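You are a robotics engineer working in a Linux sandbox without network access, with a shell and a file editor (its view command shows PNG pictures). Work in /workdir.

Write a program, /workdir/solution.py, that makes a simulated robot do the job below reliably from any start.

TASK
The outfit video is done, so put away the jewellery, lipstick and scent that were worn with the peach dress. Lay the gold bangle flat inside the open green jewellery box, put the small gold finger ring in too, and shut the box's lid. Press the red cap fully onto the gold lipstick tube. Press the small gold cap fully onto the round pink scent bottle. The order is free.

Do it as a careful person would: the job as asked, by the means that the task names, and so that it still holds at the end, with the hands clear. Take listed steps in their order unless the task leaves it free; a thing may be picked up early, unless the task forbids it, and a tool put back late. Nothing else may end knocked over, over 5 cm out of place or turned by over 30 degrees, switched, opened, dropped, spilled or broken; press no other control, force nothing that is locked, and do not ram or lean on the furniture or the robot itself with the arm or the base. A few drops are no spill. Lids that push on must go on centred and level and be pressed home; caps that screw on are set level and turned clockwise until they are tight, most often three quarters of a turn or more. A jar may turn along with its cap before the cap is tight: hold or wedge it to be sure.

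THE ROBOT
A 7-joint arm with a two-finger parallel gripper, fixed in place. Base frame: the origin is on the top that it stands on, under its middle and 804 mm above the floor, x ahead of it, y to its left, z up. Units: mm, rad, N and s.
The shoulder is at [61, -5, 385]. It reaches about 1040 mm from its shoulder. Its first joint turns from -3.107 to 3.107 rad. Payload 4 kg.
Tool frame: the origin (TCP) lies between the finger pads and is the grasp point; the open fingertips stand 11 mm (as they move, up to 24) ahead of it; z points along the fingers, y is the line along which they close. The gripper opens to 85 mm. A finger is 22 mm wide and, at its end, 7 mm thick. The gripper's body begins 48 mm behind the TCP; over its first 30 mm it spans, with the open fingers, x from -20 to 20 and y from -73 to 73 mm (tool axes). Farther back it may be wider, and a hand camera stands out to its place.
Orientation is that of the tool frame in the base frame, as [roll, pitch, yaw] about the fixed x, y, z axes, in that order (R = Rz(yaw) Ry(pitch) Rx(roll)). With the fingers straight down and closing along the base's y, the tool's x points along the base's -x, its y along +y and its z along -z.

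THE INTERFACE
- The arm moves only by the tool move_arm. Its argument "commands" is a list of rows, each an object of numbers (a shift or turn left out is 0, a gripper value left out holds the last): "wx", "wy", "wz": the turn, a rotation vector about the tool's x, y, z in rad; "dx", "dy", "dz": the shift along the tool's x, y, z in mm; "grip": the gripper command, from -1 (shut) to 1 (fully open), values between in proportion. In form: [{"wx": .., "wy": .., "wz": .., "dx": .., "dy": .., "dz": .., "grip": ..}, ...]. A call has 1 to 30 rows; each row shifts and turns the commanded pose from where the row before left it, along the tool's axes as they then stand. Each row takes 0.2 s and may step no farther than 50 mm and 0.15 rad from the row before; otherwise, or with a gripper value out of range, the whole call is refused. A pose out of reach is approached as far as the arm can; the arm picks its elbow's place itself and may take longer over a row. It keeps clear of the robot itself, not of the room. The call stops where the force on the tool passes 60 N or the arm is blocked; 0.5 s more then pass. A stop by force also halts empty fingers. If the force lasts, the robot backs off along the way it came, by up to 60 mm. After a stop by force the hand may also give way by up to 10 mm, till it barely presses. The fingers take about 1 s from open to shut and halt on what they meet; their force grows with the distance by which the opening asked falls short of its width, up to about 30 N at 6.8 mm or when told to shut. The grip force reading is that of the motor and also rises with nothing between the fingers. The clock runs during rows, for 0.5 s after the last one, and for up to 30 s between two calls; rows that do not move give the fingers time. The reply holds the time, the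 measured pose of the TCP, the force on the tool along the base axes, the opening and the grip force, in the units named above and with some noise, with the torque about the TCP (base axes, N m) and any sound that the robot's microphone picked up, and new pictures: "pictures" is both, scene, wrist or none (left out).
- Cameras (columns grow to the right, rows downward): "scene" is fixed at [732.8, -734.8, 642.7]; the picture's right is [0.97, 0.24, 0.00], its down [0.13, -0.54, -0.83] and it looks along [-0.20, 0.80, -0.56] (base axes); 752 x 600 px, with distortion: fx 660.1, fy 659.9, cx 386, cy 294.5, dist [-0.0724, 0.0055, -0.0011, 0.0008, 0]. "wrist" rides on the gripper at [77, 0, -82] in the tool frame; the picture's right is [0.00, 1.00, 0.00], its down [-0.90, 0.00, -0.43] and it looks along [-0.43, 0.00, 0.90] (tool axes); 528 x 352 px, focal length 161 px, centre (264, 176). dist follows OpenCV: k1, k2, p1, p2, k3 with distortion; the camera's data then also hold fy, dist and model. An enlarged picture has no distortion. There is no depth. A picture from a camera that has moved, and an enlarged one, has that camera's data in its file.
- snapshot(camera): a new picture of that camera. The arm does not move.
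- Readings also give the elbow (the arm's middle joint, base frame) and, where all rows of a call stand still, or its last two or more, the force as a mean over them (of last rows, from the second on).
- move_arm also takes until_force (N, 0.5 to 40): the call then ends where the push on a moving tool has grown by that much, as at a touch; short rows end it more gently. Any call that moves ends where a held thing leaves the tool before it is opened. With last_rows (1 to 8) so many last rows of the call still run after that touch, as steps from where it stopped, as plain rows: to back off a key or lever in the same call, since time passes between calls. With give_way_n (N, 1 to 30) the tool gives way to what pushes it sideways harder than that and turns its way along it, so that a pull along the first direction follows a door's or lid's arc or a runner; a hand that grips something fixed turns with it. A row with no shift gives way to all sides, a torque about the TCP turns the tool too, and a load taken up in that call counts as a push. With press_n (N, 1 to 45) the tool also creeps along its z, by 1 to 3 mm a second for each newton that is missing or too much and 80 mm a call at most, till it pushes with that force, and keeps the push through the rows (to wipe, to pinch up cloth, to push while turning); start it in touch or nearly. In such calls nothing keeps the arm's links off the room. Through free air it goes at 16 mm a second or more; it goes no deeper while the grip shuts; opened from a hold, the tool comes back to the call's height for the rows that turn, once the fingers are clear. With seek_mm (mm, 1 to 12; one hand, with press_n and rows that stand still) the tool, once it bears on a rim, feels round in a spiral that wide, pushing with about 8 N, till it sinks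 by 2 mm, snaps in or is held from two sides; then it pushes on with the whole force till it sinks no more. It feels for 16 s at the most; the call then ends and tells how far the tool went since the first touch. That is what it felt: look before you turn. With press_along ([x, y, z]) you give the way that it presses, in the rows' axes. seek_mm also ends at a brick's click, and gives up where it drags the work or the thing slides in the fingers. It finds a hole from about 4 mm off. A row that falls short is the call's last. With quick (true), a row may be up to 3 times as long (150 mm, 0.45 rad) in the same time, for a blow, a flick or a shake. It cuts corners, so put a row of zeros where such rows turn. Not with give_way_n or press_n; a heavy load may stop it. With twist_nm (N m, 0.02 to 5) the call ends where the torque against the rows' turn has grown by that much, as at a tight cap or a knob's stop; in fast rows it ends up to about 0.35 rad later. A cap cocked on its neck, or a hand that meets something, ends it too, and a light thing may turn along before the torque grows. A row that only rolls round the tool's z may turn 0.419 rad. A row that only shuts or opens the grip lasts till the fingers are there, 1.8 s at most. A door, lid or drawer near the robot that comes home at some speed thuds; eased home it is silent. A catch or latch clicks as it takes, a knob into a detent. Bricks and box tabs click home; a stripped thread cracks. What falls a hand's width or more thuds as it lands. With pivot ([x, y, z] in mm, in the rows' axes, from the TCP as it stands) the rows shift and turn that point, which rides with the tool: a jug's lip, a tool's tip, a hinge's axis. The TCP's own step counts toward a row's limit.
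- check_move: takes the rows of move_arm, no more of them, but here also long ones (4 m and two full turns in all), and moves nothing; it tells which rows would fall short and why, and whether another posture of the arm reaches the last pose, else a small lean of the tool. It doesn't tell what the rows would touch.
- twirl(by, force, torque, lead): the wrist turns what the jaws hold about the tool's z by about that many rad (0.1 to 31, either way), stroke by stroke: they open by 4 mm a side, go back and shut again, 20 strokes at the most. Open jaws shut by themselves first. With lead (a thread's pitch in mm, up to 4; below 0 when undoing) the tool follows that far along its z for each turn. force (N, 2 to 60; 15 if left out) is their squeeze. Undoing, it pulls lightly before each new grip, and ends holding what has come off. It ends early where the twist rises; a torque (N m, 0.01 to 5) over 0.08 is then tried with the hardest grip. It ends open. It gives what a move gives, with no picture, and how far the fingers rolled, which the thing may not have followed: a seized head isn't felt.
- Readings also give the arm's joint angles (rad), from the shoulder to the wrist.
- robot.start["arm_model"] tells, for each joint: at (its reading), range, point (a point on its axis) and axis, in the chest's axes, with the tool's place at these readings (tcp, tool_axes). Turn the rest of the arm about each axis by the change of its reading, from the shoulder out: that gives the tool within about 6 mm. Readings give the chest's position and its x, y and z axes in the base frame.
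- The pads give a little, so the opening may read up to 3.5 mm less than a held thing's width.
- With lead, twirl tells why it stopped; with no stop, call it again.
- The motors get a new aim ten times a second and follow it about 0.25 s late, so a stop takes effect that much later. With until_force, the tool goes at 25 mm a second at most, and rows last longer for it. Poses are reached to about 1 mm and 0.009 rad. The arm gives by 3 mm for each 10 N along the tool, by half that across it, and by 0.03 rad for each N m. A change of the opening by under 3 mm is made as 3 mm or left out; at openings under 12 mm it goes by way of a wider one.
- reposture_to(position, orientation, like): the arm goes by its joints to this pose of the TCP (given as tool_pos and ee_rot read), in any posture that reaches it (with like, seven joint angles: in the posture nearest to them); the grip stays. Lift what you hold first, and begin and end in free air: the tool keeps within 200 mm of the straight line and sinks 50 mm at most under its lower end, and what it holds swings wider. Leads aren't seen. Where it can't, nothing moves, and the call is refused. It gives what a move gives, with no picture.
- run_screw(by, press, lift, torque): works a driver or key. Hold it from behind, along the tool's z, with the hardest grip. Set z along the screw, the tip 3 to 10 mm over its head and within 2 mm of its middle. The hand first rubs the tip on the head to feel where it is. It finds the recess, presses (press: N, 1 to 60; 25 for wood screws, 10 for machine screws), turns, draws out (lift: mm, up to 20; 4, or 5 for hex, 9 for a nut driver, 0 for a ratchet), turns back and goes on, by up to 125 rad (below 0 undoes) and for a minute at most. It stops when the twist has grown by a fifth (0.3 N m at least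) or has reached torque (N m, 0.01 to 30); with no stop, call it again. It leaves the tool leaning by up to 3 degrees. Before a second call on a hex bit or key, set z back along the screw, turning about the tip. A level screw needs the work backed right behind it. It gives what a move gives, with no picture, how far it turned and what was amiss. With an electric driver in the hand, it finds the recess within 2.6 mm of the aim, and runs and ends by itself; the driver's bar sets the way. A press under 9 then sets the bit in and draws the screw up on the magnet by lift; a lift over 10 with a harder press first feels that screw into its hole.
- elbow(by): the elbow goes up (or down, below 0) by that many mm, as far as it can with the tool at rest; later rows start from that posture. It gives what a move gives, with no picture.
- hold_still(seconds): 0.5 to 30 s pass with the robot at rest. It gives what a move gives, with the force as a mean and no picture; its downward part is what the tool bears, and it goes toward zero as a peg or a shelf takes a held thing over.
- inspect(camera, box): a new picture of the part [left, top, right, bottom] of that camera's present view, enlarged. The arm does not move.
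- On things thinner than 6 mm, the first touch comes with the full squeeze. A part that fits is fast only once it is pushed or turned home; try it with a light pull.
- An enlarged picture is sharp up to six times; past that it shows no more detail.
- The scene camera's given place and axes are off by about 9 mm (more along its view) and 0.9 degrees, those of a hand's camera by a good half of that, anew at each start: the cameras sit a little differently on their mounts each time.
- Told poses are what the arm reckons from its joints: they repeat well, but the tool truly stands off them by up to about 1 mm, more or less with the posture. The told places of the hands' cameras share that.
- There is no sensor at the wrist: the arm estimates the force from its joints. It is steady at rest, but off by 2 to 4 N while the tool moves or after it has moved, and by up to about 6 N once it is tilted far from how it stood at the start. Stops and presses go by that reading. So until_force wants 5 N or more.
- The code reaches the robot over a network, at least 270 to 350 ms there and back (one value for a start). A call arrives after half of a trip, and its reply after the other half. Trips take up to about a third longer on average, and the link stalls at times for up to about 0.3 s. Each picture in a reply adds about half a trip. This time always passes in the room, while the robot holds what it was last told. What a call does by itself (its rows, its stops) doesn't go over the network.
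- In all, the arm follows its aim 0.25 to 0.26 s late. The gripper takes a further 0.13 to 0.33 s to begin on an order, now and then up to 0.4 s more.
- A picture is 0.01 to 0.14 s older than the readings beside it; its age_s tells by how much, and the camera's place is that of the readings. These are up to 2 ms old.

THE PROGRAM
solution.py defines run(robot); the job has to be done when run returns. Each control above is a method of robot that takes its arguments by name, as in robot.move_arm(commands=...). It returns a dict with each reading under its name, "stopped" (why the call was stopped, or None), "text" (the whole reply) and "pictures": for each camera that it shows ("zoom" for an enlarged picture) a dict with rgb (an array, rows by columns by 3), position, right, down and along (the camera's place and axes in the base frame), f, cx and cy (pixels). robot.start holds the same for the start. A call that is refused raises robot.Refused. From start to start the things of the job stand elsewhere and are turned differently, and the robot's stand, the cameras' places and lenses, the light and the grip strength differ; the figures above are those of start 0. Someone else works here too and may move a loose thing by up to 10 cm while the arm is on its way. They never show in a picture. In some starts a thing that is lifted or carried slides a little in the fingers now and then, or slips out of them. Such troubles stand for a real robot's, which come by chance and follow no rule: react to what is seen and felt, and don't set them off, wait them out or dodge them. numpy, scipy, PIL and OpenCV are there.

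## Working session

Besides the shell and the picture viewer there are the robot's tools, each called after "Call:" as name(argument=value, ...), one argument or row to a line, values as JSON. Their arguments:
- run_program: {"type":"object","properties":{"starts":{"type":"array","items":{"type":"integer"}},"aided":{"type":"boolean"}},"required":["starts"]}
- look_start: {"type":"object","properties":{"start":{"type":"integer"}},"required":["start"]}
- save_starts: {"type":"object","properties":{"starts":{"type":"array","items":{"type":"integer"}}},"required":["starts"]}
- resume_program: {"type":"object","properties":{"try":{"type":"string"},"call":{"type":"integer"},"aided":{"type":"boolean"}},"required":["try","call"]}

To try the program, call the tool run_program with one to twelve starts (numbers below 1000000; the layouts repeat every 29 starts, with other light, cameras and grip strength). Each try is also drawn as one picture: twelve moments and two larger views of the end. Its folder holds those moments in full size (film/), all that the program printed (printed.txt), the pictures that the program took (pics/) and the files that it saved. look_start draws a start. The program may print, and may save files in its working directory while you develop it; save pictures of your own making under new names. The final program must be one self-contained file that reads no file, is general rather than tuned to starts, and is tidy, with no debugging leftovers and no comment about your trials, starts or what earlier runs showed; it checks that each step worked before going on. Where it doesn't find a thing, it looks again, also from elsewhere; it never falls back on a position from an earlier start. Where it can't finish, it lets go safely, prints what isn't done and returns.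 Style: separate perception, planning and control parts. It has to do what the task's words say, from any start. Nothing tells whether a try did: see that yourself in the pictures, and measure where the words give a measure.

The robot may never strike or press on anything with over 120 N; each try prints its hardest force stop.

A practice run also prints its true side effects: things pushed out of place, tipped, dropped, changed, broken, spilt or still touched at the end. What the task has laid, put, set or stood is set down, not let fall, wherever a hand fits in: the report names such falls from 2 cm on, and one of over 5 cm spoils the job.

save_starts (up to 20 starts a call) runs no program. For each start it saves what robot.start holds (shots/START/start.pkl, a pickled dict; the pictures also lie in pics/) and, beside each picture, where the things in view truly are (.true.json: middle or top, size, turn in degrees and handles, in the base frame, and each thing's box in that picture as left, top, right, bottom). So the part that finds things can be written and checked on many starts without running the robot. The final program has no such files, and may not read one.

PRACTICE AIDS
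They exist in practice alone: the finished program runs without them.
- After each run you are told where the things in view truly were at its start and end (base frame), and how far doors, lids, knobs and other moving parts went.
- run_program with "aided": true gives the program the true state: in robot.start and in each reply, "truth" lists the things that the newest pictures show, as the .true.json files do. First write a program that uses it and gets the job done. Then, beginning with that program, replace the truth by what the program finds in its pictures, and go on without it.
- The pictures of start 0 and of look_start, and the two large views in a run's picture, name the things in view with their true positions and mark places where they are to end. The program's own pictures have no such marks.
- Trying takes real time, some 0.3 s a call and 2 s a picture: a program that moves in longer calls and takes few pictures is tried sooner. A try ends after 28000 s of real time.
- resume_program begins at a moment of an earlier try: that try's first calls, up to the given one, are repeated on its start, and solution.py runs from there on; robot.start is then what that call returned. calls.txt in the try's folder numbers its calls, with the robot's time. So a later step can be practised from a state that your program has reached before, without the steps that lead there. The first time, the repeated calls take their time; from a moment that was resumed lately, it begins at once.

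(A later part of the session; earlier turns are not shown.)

```bash
cd /workdir; cat src/e_planning.py | head -330
```

```text
# ======================================================================================
# Planning
# ======================================================================================

SHOULDER = np.array([60.0, 0.0, 385.0])
UPPER_ARM, FOREARM, WRIST_TO_TCP = 420.8, 314.4, 309.5
STAND = [(ORIGIN, np.array([-135.0, -140.0, -10.0]), np.array([130.0, 265.0, 102.0])),
         (ORIGIN, np.array([-70.0, -70.0, 0.0]), np.array([125.0, 70.0, 450.0])),
         (ORIGIN, np.array([-115.0, 135.0, 0.0]), np.array([-15.0, 235.0, 1200.0]))]
EASY_DISTANCE = 480.0     # from the arm's axis; there the hand can turn and lean every way
CLUTTER_HEIGHT = 80.0     # what else lies about on the table is taken to be lower than this
DRAWING_OPENING = 22      # keeps the other fingertip clear of the ring while one is hooked into it
SPINS = np.radians(np.arange(0, 360, 15))


def attitude(heading, tilt=0.0):
    """Fingers down with the camera toward `heading`, then leaned so that they point that way by `tilt`."""
    return turn(UP * heading) @ turn([0, -tilt, 0]) @ np.diag([1.0, -1.0, -1.0])


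def heading_of(R):
    return np.arctan2(R[0, 1], -R[1, 1])


def azimuth(point):
    return np.arctan2(point[1] - SHOULDER[1], point[0] - SHOULDER[0])


def table_place(distance, angle, z):
    """The place at a distance and an azimuth from the arm's upright axis."""
    return SHOULDER * [1, 1, 0] + distance * bearing(angle) + UP * z


def wrist_of(pose):
    return pose.p - WRIST_TO_TCP * pose.R[:, 2]


def elbow_of(pose):
    """About where the arm puts its elbow: up, and leaning the way that the hand leans."""
    reach = wrist_of(pose) - SHOULDER
    along = 0.5 + (UPPER_ARM ** 2 - FOREARM ** 2) / (2 * reach @ reach)
    out = 0.7 * UP - pose.R[:, 2]
    out -= reach * (out @ reach) / (reach @ reach)
    return SHOULDER + along * reach + out * np.sqrt(max(0, UPPER_ARM ** 2 - along ** 2 * (reach @ reach)) / (out @ out))


def twist_of(pose):
    """How far the hand is turned from having its camera on the side away from the robot."""
    return wrap(heading_of(pose.R) - azimuth(wrist_of(pose)))


def stretch(pose):
    """How near the arm is to its limits of reach at a pose: 0 when at ease, infinite beyond them."""
    wrist = wrist_of(pose)
    span, out = np.linalg.norm(wrist - SHOULDER), flat_distance(wrist, SHOULDER)
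    if not 260 < span < 722 or out < 200:
        return np.inf
    bend = np.arccos((FOREARM ** 2 + span ** 2 - UPPER_ARM ** 2) / (2 * FOREARM * span))
    slope, outward = np.arctan2(wrist[2] - SHOULDER[2], out) - bend, bearing(azimuth(wrist))
    along, under = (pose.R[:, 2] @ (outward * np.cos(a) + UP * np.sin(a)) for a in (slope, slope - np.pi / 2))
    if along < np.cos(1.9):
        return np.inf
    # A wrist that straightens may flip over, and so may the shoulder under a wrist that comes near its axis.
    flipping = 2.5 * max(0, 0.45 - under) + (max(0, 260 - out) / 40) ** 2
    return (max(0, span - 660) / 45) ** 2 + (max(0, 300 - span) / 30) ** 2 + flipping


def strain(pose):
    """The cost of working at a pose."""
    twist = abs(twist_of(pose))
    return stretch(pose) + 0.15 * twist ** 2 + 4 * max(0, twist - 2.55) if twist < 2.88 else np.inf


class Room:
    """What the hand has to keep clear of: the table, blocks that stand for things, and unknown clutter.

    It also keeps the hand from the poses in `failures`, so that a second try goes another way.
    """

    def __init__(self, table, blocks, clutter=(), failures=(), places=()):
        self.table, self.failures = table, failures
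        self.blocks = [(frame @ level((low + high) / 2), (high - low) / 2) for frame, low, high in blocks]
        self.clutter = cKDTree(clutter) if len(clutter) else None
        self.azimuths = [azimuth(place) for place in places]

    @classmethod
    def among(cls, table, things, clutter=(), failures=()):
        blocks = [part for thing in things for part in thing.blocks()]
        return cls(table, STAND + blocks, clutter, failures, [thing.middle for thing in things])

    def sway(self, pose):
        """The cost of an elbow that swings out beside all the things, to where walls and shelves may be."""
        elbow, known = elbow_of(pose), [azimuth(pose.p), *self.azimuths]
        beyond = np.clip(max(min(known) - azimuth(elbow), azimuth(elbow) - max(known)), 0, np.pi / 2)
        return (max(0, flat_distance(elbow, SHOULDER) * np.sin(beyond) - 40) / 35) ** 2

    def gaps(self, points):
        """For each of a stack of point sets its distance from the nearest block, up to 30."""
        cloud = points.reshape(-1, 3)
        low, high, gaps = cloud.min(0), cloud.max(0), np.full(len(cloud), 30.0)
        for frame, half in self.blocks:
            extent = np.abs(frame.R) @ half + 30
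            if np.all((frame.p + extent > low) & (frame.p - extent < high)):
                near = np.flatnonzero(cloud[:, 2] < frame.p[2] + extent[2])
                beyond = np.abs(frame.local(cloud[near])) - half
                x, y, z = beyond.T
                outside = np.sqrt(np.maximum(x, 0) ** 2 + np.maximum(y, 0) ** 2 + np.maximum(z, 0) ** 2)
                gaps[near] = np.minimum(gaps[near], outside)
        return gaps.reshape(points.shape[:-1]).min(-1)

    def risk(self, poses, body, wanted=14.0):
        """The cost of bringing the body to these poses; infinite if it would touch something."""
        pose = poses[0]
        first = pose.apply(body)
        if first[:, 2].min() < self.table - 1.5 or self.gaps(first) < 1.0:
            return np.inf
        gap = self.gaps(np.array([each.apply(body) for each in poses])).min()
        if gap < 1.0:
            return np.inf
        low = first[first[:, 2] < self.table + CLUTTER_HEIGHT]
        crowding = 0.0
        if self.clutter is not None and len(low):
            crowding = np.mean(np.clip(1 - self.clutter.query(low[:, :2])[0] / 25, 0, 1) ** 2)
        headroom = first[body[:, 2] < -50, 2].min() - self.table
        repeats = sum(max(0, 1 - np.linalg.norm(failure.p - pose.p) / 100 - angle_between(failure.R, pose.R) / 0.6)
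                      for failure in self.failures)
        tightness = max(0, 1 - gap / wanted) ** 2 + max(0, 1 - headroom / 35) ** 2
        return 4 * tightness + 8 * crowding + repeats + self.sway(pose)


def cheapest(options, surcharge):
    """Of (cost, option) pairs the one whose cost and surcharge are least: (total, option)."""
    best = (np.inf, None)
    for cost, option in sorted(options, key=lambda pair: pair[0]):
        if cost >= best[0]:
            break
        total = cost + surcharge(option)
        if total < best[0]:
            best = (total, option)
    return best


def between(start, goal, step):
    """Poses along the straight way from one pose to another, without the first."""
    swing = Rotation.from_matrix(goal.R @ start.R.T).as_rotvec()
    count = max(1, int(np.ceil(max(np.linalg.norm(goal.p - start.p) / step, np.linalg.norm(swing) / 0.13))))
    return [Pose(start.p + share * (goal.p - start.p), turn(share * swing) @ start.R)
            for share in np.arange(1, count + 1) / count]


def length_of(stops):
    return sum(map(flat_distance, stops, stops[1:]))


def track(stops, count):
    """So many evenly spaced places on a way by the stops that bends round the robot, without the first."""
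    marks = np.cumsum([0] + [flat_distance(a, b) + 1 for a, b in zip(stops, stops[1:])])
    distances, angles = [flat_distance(stop, SHOULDER) for stop in stops], [azimuth(stop) for stop in stops]
    return np.array([table_place(np.interp(mark, marks, distances), np.interp(mark, marks, angles), 0)
                     for mark in np.linspace(0, marks[-1], count + 1)[1:]])


def exposure(edge, stops):
    """The cost of carrying a thing by the stops, for the chance that it would go over the table's edge if it fell."""
    beyond = edge.local(track(stops, 20))[:, 0] if edge else -np.inf
    return length_of(stops) / 25 * np.mean(np.exp(np.minimum(beyond, 20) / 40))


def sweep(start, twist, goal, way, turning, leaning):
    """Poses that take the hand round the robot by the places in `way`; `turning` and `leaning` time its turns."""
    def lean(pose):
        return attitude(heading_of(pose.R)).T @ pose.R

    def heading(pose, twist):
        return twist + wrap(azimuth(wrist_of(pose)) - azimuth(pose.p))

    stops, climb = [start.p, *way, goal.p], goal.p[2] - start.p[2]
    first, last = heading(start, twist), heading(goal, twist_of(goal))
    swing = Rotation.from_matrix(lean(start).T @ lean(goal)).as_rotvec()
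    count = int(np.hypot(length_of(stops), climb) / 30 + (abs(last - first) + np.linalg.norm(swing)) / 0.13) + 1
    poses = []
    for share, place in zip(np.arange(1, count + 1) / count, track(stops, count)):
        turned, leaned = (np.interp(share, timing, (0, 1)) for timing in (turning, leaning))
        R = attitude(azimuth(place) + first + turned * (last - first)) @ lean(start) @ turn(leaned * swing)
        poses.append(Pose(place + UP * (start.p[2] + share * climb), R))
    return poses


def outside(box, points):
    """How far each point lies beside the box, seen from above."""
    return np.linalg.norm(np.maximum(np.abs(box.pose.local(points)[..., :2]) - BOX_HALF, 0), axis=-1)


def ways_across(start, goal, box, edge):
    """(cost, places passed) of the best ways between two places: round the box and away from the edge, if given."""
    ways = [[]] + [[(start + goal) / 2 - edge.R[:, 0] * inward] for inward in (0, 40) if edge]
    for margin in (45, 80, 120) if box else ():
        corners = box.pose.apply(np.array([(1, 1, 0), (1, -1, 0), (-1, -1, 0), (-1, 1, 0)]) * [*BOX_HALF + margin, 0])
        ways += [[corners[(first + step * k) % 4] for k in range(count)]
                 for first in range(4) for step, count in ((1, 1), (1, 2), (-1, 2))]
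    options = [((length_of([start, *way, goal]) - flat_distance(start, goal)) / 200, way) for way in ways
               if not (box and way) or outside(box, track([start, *way, goal], 30)).min() > 0]
    options.append((3, [table_place(EASY_DISTANCE, (azimuth(start) + azimuth(goal)) / 2, 0)]))
    options = [(cost + exposure(edge, [start, *way, goal]), way) for cost, way in options]
    return sorted(options[:-1], key=lambda pair: pair[0])[:8] + options[-1:]


def plan_route(start, twist, goal, body, room, shun=None, edge=None):
    """A way up from `start`, across above the clutter, and down to `goal`, as low as is safe: (cost, poses).

    So that nothing can fall into the box from a height, or off the table, it goes round the box `shun`
    rather than over it and keeps away from the table's `edge`.
    """
    def raised(pose, height, slanted):
        rise = max(0.0, room.table + height - pose.apply(body)[:, 2].min())
        return pose.shifted(rise * (pose.R[:, 2] / min(pose.R[2, 2], -0.5) if slanted else UP))

    def build(height, slanted, *manner):
        top, far = raised(start, height, slanted), raised(goal, height, slanted)
        return between(start, top, 15), sweep(top, twist, far, *manner), between(far, goal, 15)

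    def surcharge(option):
        up, across, down = build(*option)
        effort = max(stretch(pose) for pose in across + down) + min(max(stretch(pose) for pose in up), 3.0)
        if effort == np.inf:
            return np.inf
        points = np.array([pose.apply(body) for pose in up + across + down])
        gaps = room.gaps(points)
        wanted = np.concatenate([np.full(len(up), ends[0]), np.full(len(across), 20), np.full(len(down), ends[1])])
        if np.any(gaps < np.minimum(1.0, wanted - 0.5)):
            return np.inf
        sag = max(0.0, room.table + CLUTTER_HEIGHT - points[len(up):len(up) + len(across), :, 2].min())
        sway = max(0, max(map(room.sway, across[::2])) - max(room.sway(start), room.sway(goal)))
        cost = 0.2 * effort + sway + sag / 5 + np.max(np.minimum(wanted, 20) - gaps).clip(0) / 3
        if shun:
            margins = outside(shun, points[:, body[:, 2] > 15].mean(1))
            cost += max(0, min(30, margins[0], margins[-1]) - margins.min()) / 4
        return cost

    ends = room.gaps(np.array([start.apply(body), goal.apply(body)]))
    ways = ways_across(start.p, goal.p, shun, edge)
    timings = {(0, 1): 0, (0, 0.4): 0.15, (0.6, 1): 0.15}
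    options = [(extra + rise / (45 if shun else 80) + 0.2 * slanted + timings[turning] + timings[leaning],
                (CLUTTER_HEIGHT + 6 + rise, slanted, way, turning, leaning))
               for rise, slanted, (extra, way), turning, leaning
               in itertools.product((0, 30, 65, 110, 160), (False, True), ways, timings, timings)]
    cost, option = cheapest(options, surcharge)
    if option is None:
        return cost, None
    up, across, down = build(*option)
    return cost, [up[-1], *across, down[-1]]


def plan_views(point, distance, shifts, seat, body, room, like=None, slant=0.38, avoid=()):
    """Poses, `shifts` apart sideways, from which the hand camera sees a point past the fingers.

    They keep to the orientation `like`, or else look at about `slant` from the vertical; and they keep
    the camera away from the places in `avoid`.
    """
    sight = turn([0, -0.2, 0]) @ UP
    tilts = np.radians(np.arange(-30, 61, 10))
    attitudes = [attitude(azimuth(point) + spin, tilt) for spin in SPINS[::2] for tilt in tilts]
    options = []
    for R in attitudes + ([] if like is None else [like]):
        ray = R @ sight
        for extra in (0, 30, 60, 100):
            eye = point - (distance + extra) * ray
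            poses = [Pose(eye + shift * R[:, 1] - R @ seat.p, R) for shift in shifts]
            if like is None:
                off = 3 * abs(np.arccos(-ray[2]) - slant) + 0.5 * abs(twist_of(poses[0]))
            else:
                off = 3 * angle_between(R, like)
            stale = sum(max(0, 4 - np.linalg.norm(eye - place) / 40) for place in avoid)
            options.append((max(map(strain, poses)) + off + stale + extra / 60, poses))

    def surcharge(poses):
        if min(pose.apply(body)[:, 2].min() for pose in poses) < room.table + CLUTTER_HEIGHT + 5:
            return np.inf
        lines = np.linspace(point, [pose.apply(seat.p) for pose in poses], 40)[5:]
        wanted = np.minimum(15, np.linalg.norm(lines[:, 0] - point, axis=1) / 4)
        return room.risk(poses, body, 30) + 8 * max(0, 1 - np.min(room.gaps(lines) / wanted)) ** 2

    _, poses = cheapest(options, surcharge)
    if poses is None:
        raise Setback("there is no place to look from")
    return poses


def calibration_poses(point, seat, room):
    """Poses that show a point to the hand camera from many sides and in many parts of its picture."""
    poses = []
    for twist, tilt, seen_at in [(-1.7, 0, (10, 0, 200)), (-1.7, 0, (40, 0, 330)), (0, 0, (40, 0, 330)),
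                                 (1.7, 0, (40, 0, 330)), (1.7, 0, (10, 0, 200)), (0, 0, (10, 0, 190)),
                                 (0, 0, (110, 90, 200)), (0, 0, (110, -90, 200)), (0, 0.45, (0, 0, 220)),
                                 (0, -0.25, (110, 0, 190)), (-0.9, 0.3, (60, 0, 230)), (0.9, 0.3, (60, 0, 230))]:
        R = attitude(azimuth(point) + twist, tilt)
        for rise in (0, 50):
            pose = Pose(point - R @ seen_at + UP * rise, R)
            line = np.linspace(point + UP * 25, pose.apply(seat.p), 40)
            if strain(pose) + room.risk([pose], hand_points(30), 30) < 4 and room.gaps(line) > 10:
                poses.append(pose)
                break
    return poses


@dataclass(frozen=True)
class Hold:
    """How a thing is gripped."""
    width: float          # between the pads
    opening: float        # to go round the thing
    height: float         # of the pads' lowest corner above the thing's foot
    sides: tuple          # how far beside the thing's middle the grip may lie
    tilts: tuple          # in degrees
    tilt_cost: float
    slides: tuple = ()    # how far off the pads' middle an upright grip may also lie


HOLDS = {BANGLE: Hold(5.6, 22, 0.2, (-32.2, 32.2), (0, 8, -8, 16, -16, 24, 32), 10.0),
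         RING: Hold(24.4, 38, 0.2, (0,), (0, 4, -4, 8, -8, 12, -12, 16, -16, 20, -20, 26), 35.0, (-6, 6)),
         RED_CAP: Hold(19.2, 35, 13.0, (0,), tuple(range(-20, 71, 5)), 1.5),
         GOLD_CAP: Hold(21.0, 37, 5.0, (0,), tuple(range(-20, 71, 5)), 1.5)}


def low_corner(tilt, opening):
    """The point between the fingertips' lowest corners, in the frame of a tool that leans by `tilt`."""
    return np.array([-PAD_HALF if tilt >= 0 else PAD_HALF, 0, fingertip(opening)])


def grips_for(name):
    """(cost, pose of the tool in the thing's frame) for each way to hold a thing."""
```

```bash
cd /workdir; cat src/e_planning.py | tail -n +331; cat src/f_control.py
```

```text
    hold, grips = HOLDS[name], []
    for tilt, side in itertools.product(np.radians(hold.tilts), hold.sides):
        R, corner = attitude(0, tilt), low_corner(tilt, hold.width)
        # A leaning pad reaches low only near its corner, so the thing is taken nearer to that.
        if name in SOCKETS:
            ahead = PAD_HALF * np.cos(2 * tilt)
        else:
            ahead = min(PAD_HALF, 0.19 * Thing(name, ORIGIN).height / max(abs(np.tan(tilt)), 1e-3))
        grip = Pose(np.array([np.sign(corner[0]) * ahead, side, hold.height]) - R @ corner, R)
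        grips.append((hold.tilt_cost * abs(tilt), grip))
        grips += [(abs(slide) / 4, grip.shifted([slide, 0, 0])) for slide in hold.slides if tilt == 0]
    return grips


@dataclass(frozen=True)
class Visit:
    """A pose at which the hand works, and the one above it from which it comes and to which it returns."""
    pose: Pose
    hover: Pose

    def shifted(self, by):
        return Visit(self.pose.shifted(by), self.hover.shifted(by))

    def shaft(self):
        """Poses on the way out, and on past the hover."""
        way = self.hover.p - self.pose.p
        return [self.pose.shifted(share * way) for share in (0, 0.2, 0.4, 0.6, 0.8, 1, 1.4, 1.8)]


def plan_visit(spots, grip, body, room, rise, slanted=False, entry=None):
    """The best Visit that has the tool at `grip` on a round thing at one of the (cost, pose) spots: (cost, visit).

    The hand leaves straight up or, if `slanted`, also along its fingers. It is best if the hand can also
    stand at the offset `entry` from the hover.
    """
    options = []
    for (cost, spot), spun in itertools.product(spots, [level(np.zeros(3), spin) @ grip for spin in SPINS]):
        pose = spot @ spun
        if pose.R[2, 2] < -0.25:
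            for extra, way in [(0, UP), (0.1, -pose.R[:, 2])][:1 + slanted]:
                visit = Visit(pose, pose.shifted(way * rise))
                effort = max(strain(pose), strain(visit.hover)) + 5 * abs(pose.R[2, 1])
                entering = 0 if entry is None else 0.5 * min(strain(visit.hover.shifted(entry)), 4)
                options.append((cost + extra + effort + entering, visit))
    return cheapest(options, lambda visit: room.risk(visit.shaft(), body))


def gripping_body(name):
    """Points of the hand that goes round a thing and closes on it."""
    shut = hand_points(round(HOLDS[name].width))
    return np.vstack([hand_points(HOLDS[name].opening), shut[shut[:, 2] > 0]])


def carried_body(name, grip):
    """Points of the hand, opened enough to let go, and of the thing that it holds at `grip`."""
    return np.vstack([hand_points(release_opening(name)), grip.local(Thing(name, ORIGIN).points()[::3])])


def release_opening(name):
    return max(15, round(HOLDS[name].width + 8))


def plan_placing(name, grip, origin, spots, room):
    """The best (cost, Visit) that puts a thing, held at `grip` and brought from `origin`, at one of the spots."""
    if name in SOCKETS:
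        return plan_visit(spots, grip, carried_body(name, grip), room, 22 + SOCKETS[name].rim - SOCKETS[name].home)
    spot = spots[0][1]
    entry = 140 * np.sign(spot.local(origin)[1]) * spot.R[:, 1]
    return plan_visit(spots, grip, carried_body(name, grip), room, BOX_HEIGHT - BOX_FLOOR + 4, entry=entry)


def plan_transfer(thing, room, spots, room_at_spots):
    """The Visits that pick a thing up and, in the same grip, put it at one of the spots; None if there are none."""
    visits = {}

    def surcharge(grip):
        body = gripping_body(thing.name)
        cost, pick = plan_visit([(0, thing.pose)], grip, body, room, thing.height + 15, slanted=True)
        more, put = plan_placing(thing.name, grip, thing.middle, spots, room_at_spots) if pick else (0, None)
        visits[id(grip)] = pick, put
        return cost + more

    _, grip = cheapest(grips_for(thing.name), surcharge)
    return grip and visits[id(grip)]


def plan_drawing(ring, room):
    """How a leaning fingertip, hooked into the ring, draws it to where upright fingers can grip it: (Visit, way).

    None if that is not needed, or not possible.
    """
    upright = [(cost, grip) for cost, grip in grips_for(RING) if grip.R[2, 2] < -np.cos(0.1)]
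    body, core = hand_points(DRAWING_OPENING), ring.middle + lathe((ring.radius - 4, 0))

    @lru_cache(maxsize=None)
    def unease(*way):
        spot = ring.pose.shifted(way)
        return min(plan_visit([(cost, spot)], grip, gripping_body(RING), room, 19)[0] for cost, grip in upright)

    def surcharge(drawing):
        visit, way = drawing
        if room.gaps(np.linspace(core, core + way, 20)).min() < 0.5:
            return np.inf
        cost = room.risk([*visit.shaft(), visit.pose.shifted(way / 2), visit.pose.shifted(way)], body)
        if cost == np.inf:
            return cost
        track = np.linspace(ring.middle, ring.middle + way, 7)[2:, :2]
        margin = room.clutter.query(track)[0].min() if room.clutter else np.inf    # the table's edge counts as clutter
        return cost + max(0, 35 - margin) / 3 + unease(*way)

    as_it_lies = unease(0, 0, 0)
    if as_it_lies <= 6:
        return None
    options = []
    for tilt, side, spin in itertools.product(np.radians((30, -30, 42, -42, 52, 60)), (-1, 1), SPINS):
        R = attitude(spin + np.pi * (tilt > 0), tilt)
        hook = low_corner(tilt, DRAWING_OPENING) + [0, side * (DRAWING_OPENING / 2 + 3.5), 0]
        pose = Pose(ring.pose.p + 2 * bearing(spin) - R @ hook, R)
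        visit = Visit(pose, pose.shifted(15 * (UP - R[:, 2])))
        for way in np.outer((20, 30, 45, 65, 90, 130), bearing(spin)):
            effort = np.linalg.norm(way) / 20 + abs(tilt) + strain(pose) + strain(pose.shifted(way))
            options.append((effort, (visit, way)))
    cost, drawing = cheapest(options, surcharge)
    return drawing if cost < as_it_lies else None


def plan_pushing(cap, room):
    """The Visit at which the shut fingertips bear on the top of a cap."""
    visits = []
    for tilt in np.radians(np.arange(0, 61, 10)):
        R = attitude(0, tilt)
        grip = Pose(UP * cap.height - R @ [-PAD_HALF * (tilt > 0), 0, fingertip(0)], R)
        cost, visit = plan_visit([(0, cap.pose)], grip, hand_points(0), room, 20)
        visits.append((cost + 3 * tilt, visit))
    _, visit = min(visits, key=lambda pair: pair[0])
    if visit is None:
        raise Setback(f"the hand cannot get onto the {cap.name}")
    return visit


def gate_offsets(hover, body, box):
    """Level shifts that take the fingertips and what they hold from over the box to beside it, away from the lid."""
    tips = hover.apply(body[body[:, 2] > 15])
    ways = [box.pose.R @ bearing(angle) for angle in np.radians(np.arange(80, 281, 20))]
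    return [way * next(d for d in range(0, 400, 5) if outside(box, tips + d * way).min() > 12) for way in ways]


def plan_lookout(hover, offsets, start, wish, body, room):
    """A pose at one of the offsets from a hover, from which the hand can come in; `wish` adds to a pose's cost."""
    def surcharge(pose):
        cost = room.risk([pose, pose.shifted(UP * 30)], body) + room.risk(between(pose, hover, 10), body, 4)
        return cost + wish(pose) if cost < np.inf else cost

    poses = [hover.shifted(offset) for offset in offsets]
    options = [(strain(pose) + (flat_distance(start.p, pose.p) + flat_distance(pose.p, hover.p)) / 200, pose)
               for pose in poses]
    return cheapest(options, surcharge)[1] or hover


def plan_righting(cap, room, spots, steps=3):
    """The next move that brings a fallen cap toward standing on its mouth: (cost, (pick, put)).

    One grip turns it by a quarter at the most, or only takes it to where the arm has the room for that.
    """
    hold = HOLDS[cap.name]
    body, fingers = hand_points(hold.opening), hand_points(round(hold.width))

    def visit(pose):
        return Visit(pose, pose.shifted(UP * 35))

    def effort(pose):
        return max(strain(pose), strain(visit(pose).hover))

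    def moves(tilt):
        """The pick at this lean, and the ways to put the cap down again."""
        picks = []
        for heading in headings:
            R = attitude(heading, tilt)
            pose = Pose(cap.middle - R[:, 2] * (fingertip(hold.width) - 5), R)
            pose = pose.shifted(UP * max(0, room.table + 1.5 - pose.apply(fingers)[:, 2].min()))
            picks.append((effort(pose) + 0.5 * abs(tilt), pose))
        cost, pick = cheapest(picks, lambda pose: room.risk(visit(pose).shaft(), body))
        if pick is None:
            return
        held = replace(cap, pose=pick.inverse() @ cap.pose)
        for lean, spot, heading in itertools.product((tilt - np.pi / 2, tilt, tilt + np.pi / 2), spots, SPINS[::2]):
            R = attitude(heading, lean)
            upward = round((R @ held.axis)[2])
            if -0.6 < lean < 1.1 and upward >= max(cap.axis[2] - 0.1, 2 - steps):
                pose = Pose(spot - R @ held.middle, R)
                lowest = pose.apply(np.vstack([fingers, held.points()]))[:, 2].min()
                pose = pose.shifted(UP * (room.table - lowest))
                way = flat_distance(spot, cap.middle) / 200
                yield cost + effort(pose) + way + 4 * (1 - upward), (pick, pose, replace(cap, pose=pose @ held.pose))

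    def surcharge(move):
        _, put, laid = move
        cost = room.risk(visit(put).shaft(), body)
        if laid.axis[2] < 0.7 and cost < np.inf:
            cost += plan_righting(laid, room, [laid.middle], 1 - round(laid.axis[2]))[0] / 2
        return cost

    # A cap that is as long as it is wide can also be taken by its ends.
    quarters = np.array((0, 1, 2, 3) if abs(cap.height - hold.width) < 2 else (0, 2))
    headings = SPINS if abs(cap.axis[2]) > 0.7 else np.arctan2(cap.axis[1], cap.axis[0]) + np.pi / 2 * quarters
    options = [move for tilt in np.radians((-33, 0, 20, 40, 57)) for move in moves(tilt)]
    cost, move = cheapest(options, surcharge)
    return cost, move and (visit(move[0]), visit(move[1]))


def floor_spots(box, other=None):
    """(cost, pose) of places on the box's floor; best in the middle, or round or within the `other` hoop."""
    if other is None:
        options = [(abs(x) / 40 + abs(y) / 25, x, y) for x in (-4, 0) for y in range(-21, 22, 7)]
    else:
        centre = np.clip(box.pose.local(other.middle)[:2], (-8, -20), (4, 20))
        options = [(np.hypot(x, y) / 4, *(centre + (x, y))) for x in (-8, -4, 0) for y in (-8, -4, 0, 4, 8)]
    return [(cost, box.pose @ level((x, y, BOX_FLOOR))) for cost, x, y in options]


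def lies_in(thing, box):
    """Whether a hoop lies on the box's floor, and flat if it is the bangle."""
    is_between_walls = np.all(np.abs(box.pose.local(thing.middle)[:2]) < (BOX_INNER_HALF + BOX_HALF) / 2)
    top = box.pose.local(thing.points())[:, 2].max() - BOX_FLOOR
    return bool(is_between_walls and top < (13 if thing.name == BANGLE else 30))


def plan_closing(box, room):
    """Poses that take the lid from open to shut by its knob; the first is the one above the knob."""
    head = KNOB + UP * 10.5
    lids = [replace(box, lid=angle).lid_pose for angle in np.linspace(box.lid, 0, 21)]
    slab = Room(0, [(ORIGIN, *box.blocks()[-2][1:])])

    def path(side, first, last, offset):
        upright = box.pose.R @ attitude(0 if side > 0 else np.pi)
        pinch = np.array([-side * offset, 0, fingertip(KNOB_WIDTH) - 5])
        leans = [turn(box.pose.R[:, 1] * lean) @ upright for lean in np.linspace(first, last, len(lids))]
        return [Pose(lid.apply(head) - R @ pinch, R) for lid, R in zip(lids, leans)]

    def surcharge(poses):
        fingers = np.array([lid.local(pose.apply(hand_points(KNOB_WIDTH))) for lid, pose in zip(lids, poses)])
        gap = slab.gaps(fingers).min()
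        return np.inf if gap < 0.5 else max(0, 2.5 - gap) + room.risk(poses[::2], hand_points(KNOB_WIDTH + 16))

    options, first_leans, last_leans = [], (0.45, 0.3, 0.15, 0.07, 0), (0, -0.15, -0.3, 0.15)
    for side, first, last, offset in itertools.product((1, -1), first_leans, last_leans, (5, 7)):
        poses = path(side, min(first, box.lid), last, offset)
        options.append((max(map(strain, poses[::4])) + 2 * abs(last) - first + 0.3 * (side < 0) + offset / 5, poses))
    _, poses = cheapest(options, surcharge)
    if poses is None:
        raise Setback("the hand cannot follow the lid")
    return [poses[0].shifted(-45 * poses[0].R[:, 2]), *poses]


# ======================================================================================
# Control
# ======================================================================================

TOUCH = 7.0               # the least push that the arm's force reading tells from its own errors
SEATING_PRESS = 12.0      # on a cap that has snapped
PRESS_LIMIT = 38.0


class Arm:
    """Moves the tool. Every move is reckoned from the pose last measured."""

    def __init__(self, robot):
        self.robot = robot
        self.reading = robot.start

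    @property
    def pose(self):
        return tool_pose(self.reading)

    @property
    def twist(self):
        """The hand's twist, counted past a half turn the way that the wrist is wound."""
        joints = self.reading["joint angles"]
        wound = joints[4] + joints[6]
        twist = twist_of(self.pose)
        return twist - 2 * np.pi * np.sign(twist) if abs(twist) > 2 and twist * wound < 0 else twist

    @property
    def opening(self):
        return self.reading["grip_width"]

    @property
    def push(self):
        """The force with which things push the tool up."""
        return self.reading["ft_force"][2]

    @property
    def sound(self):
        return str(self.reading.get("heard") or "")

    def follow(self, poses, step=45.0, **options):
        """Go through the poses in turn; tells why the arm stopped early, or None."""
        rows, last = [], self.pose
        for pose in poses:
            for point in between(last, pose, step):
                shift, swing = last.local(point.p), Rotation.from_matrix(last.R.T @ point.R).as_rotvec()
                rows.append(dict(zip(("dx", "dy", "dz", "wx", "wy", "wz"), map(float, (*shift, *swing)))))
                last = point
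        for first in range(0, len(rows), 30):
            self.reading = self.robot.move_arm(commands=rows[first:first + 30], **options)
            if self.reading["stopped"]:
                return self.reading["stopped"]
        return None

    def go(self, poses, step=45.0):
        """Go through poses in free air."""
        stopped = self.follow(poses, step)
        if not stopped and 3 < np.linalg.norm(self.pose.p - poses[-1].p) < 40:
            stopped = self.follow(poses[-1:], step)
        if stopped:
            raise Setback(f"the arm {stopped}")
        if np.linalg.norm(self.pose.p - poses[-1].p) > 12:
            raise Setback("the arm fell short")

    def rise(self, by):
        if by > 0.5:
            self.follow([self.pose.shifted(UP * by)], 20)

    def settle(self, goal, tolerance, tries=5):
        """Correct the tool's place until it is level with the goal to within the tolerance."""
        for _ in range(tries):
            if flat_distance(self.pose.p, goal.p) < tolerance and abs(self.pose.p[2] - goal.p[2]) < 1.2 \
                    and angle_between(self.pose.R, goal.R) < 0.012:
                break
            self.go([goal])

    def feel(self, goal, step=5.0):
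        """Go toward a pose until something is touched; tells whether it was."""
        return self.follow([goal], step, until_force=TOUCH) is not None

    def unwind(self):
        """Go high up and into the posture that the planning takes for granted: elbow up, wrist not flipped."""
        joints = self.reading["joint angles"]
        if abs(joints[2]) < 0.5 and abs(joints[4]) < 0.7 and joints[5] > 0:
            return
        self.follow([self.pose.shifted(UP * max(0, 340 - self.pose.p[2]))])
        angle = float(np.clip(azimuth(self.pose.p), -0.4, 1.3))
        with suppress(self.robot.Refused):
            self.reading = self.robot.reposture_to(position=table_place(EASY_DISTANCE, angle, 360).tolist(),
                                                   orientation=[np.pi, 0.0, angle],
                                                   like=[angle, 0.45, 0.0, 1.45, 0.0, 1.25, 0.0])

    def grip(self, opening):
        self.reading = self.robot.move_arm(commands=[{"grip": float(np.clip(opening / 42.5 - 1, -1, 1))}])

    def step_down(self, line, depth):
        """Move the aim down by `depth`, and sideways back onto the upright line through a pose."""
        pose = self.pose
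        shift = np.append(np.clip(line.p[:2] - pose.p[:2], -1.5, 1.5), -depth)
        return self.follow([Pose(pose.p + shift, line.R)])

    def press(self, line, rim, home):
        """Push down along an upright line; `rim` and `home` are the tool's heights with the cap at those places.

        Tells how it ended: "home" at a snap, "rim" where the cap caught on the rim, or "stuck".
        """
        idle, outcome, heights = self.push, "stuck", [np.inf] * 3
        for _ in range(50):
            z, force = self.pose.p[2], self.push - idle
            heights.append(z)
            if "snap" in self.sound:
                outcome = "home"
            if z > rim - 3 and (force > TOUCH or heights[-4] - z < 1.0):
                return "rim"
            if force > (SEATING_PRESS if outcome == "home" else PRESS_LIMIT) or z < home - 5:
                break
            if self.step_down(line, 1.6 if z > rim - 3 or z < home + 4 else 3.0):
                break
        self.rise(0.3 * max(0, self.push - idle - 3))
        return outcome
```

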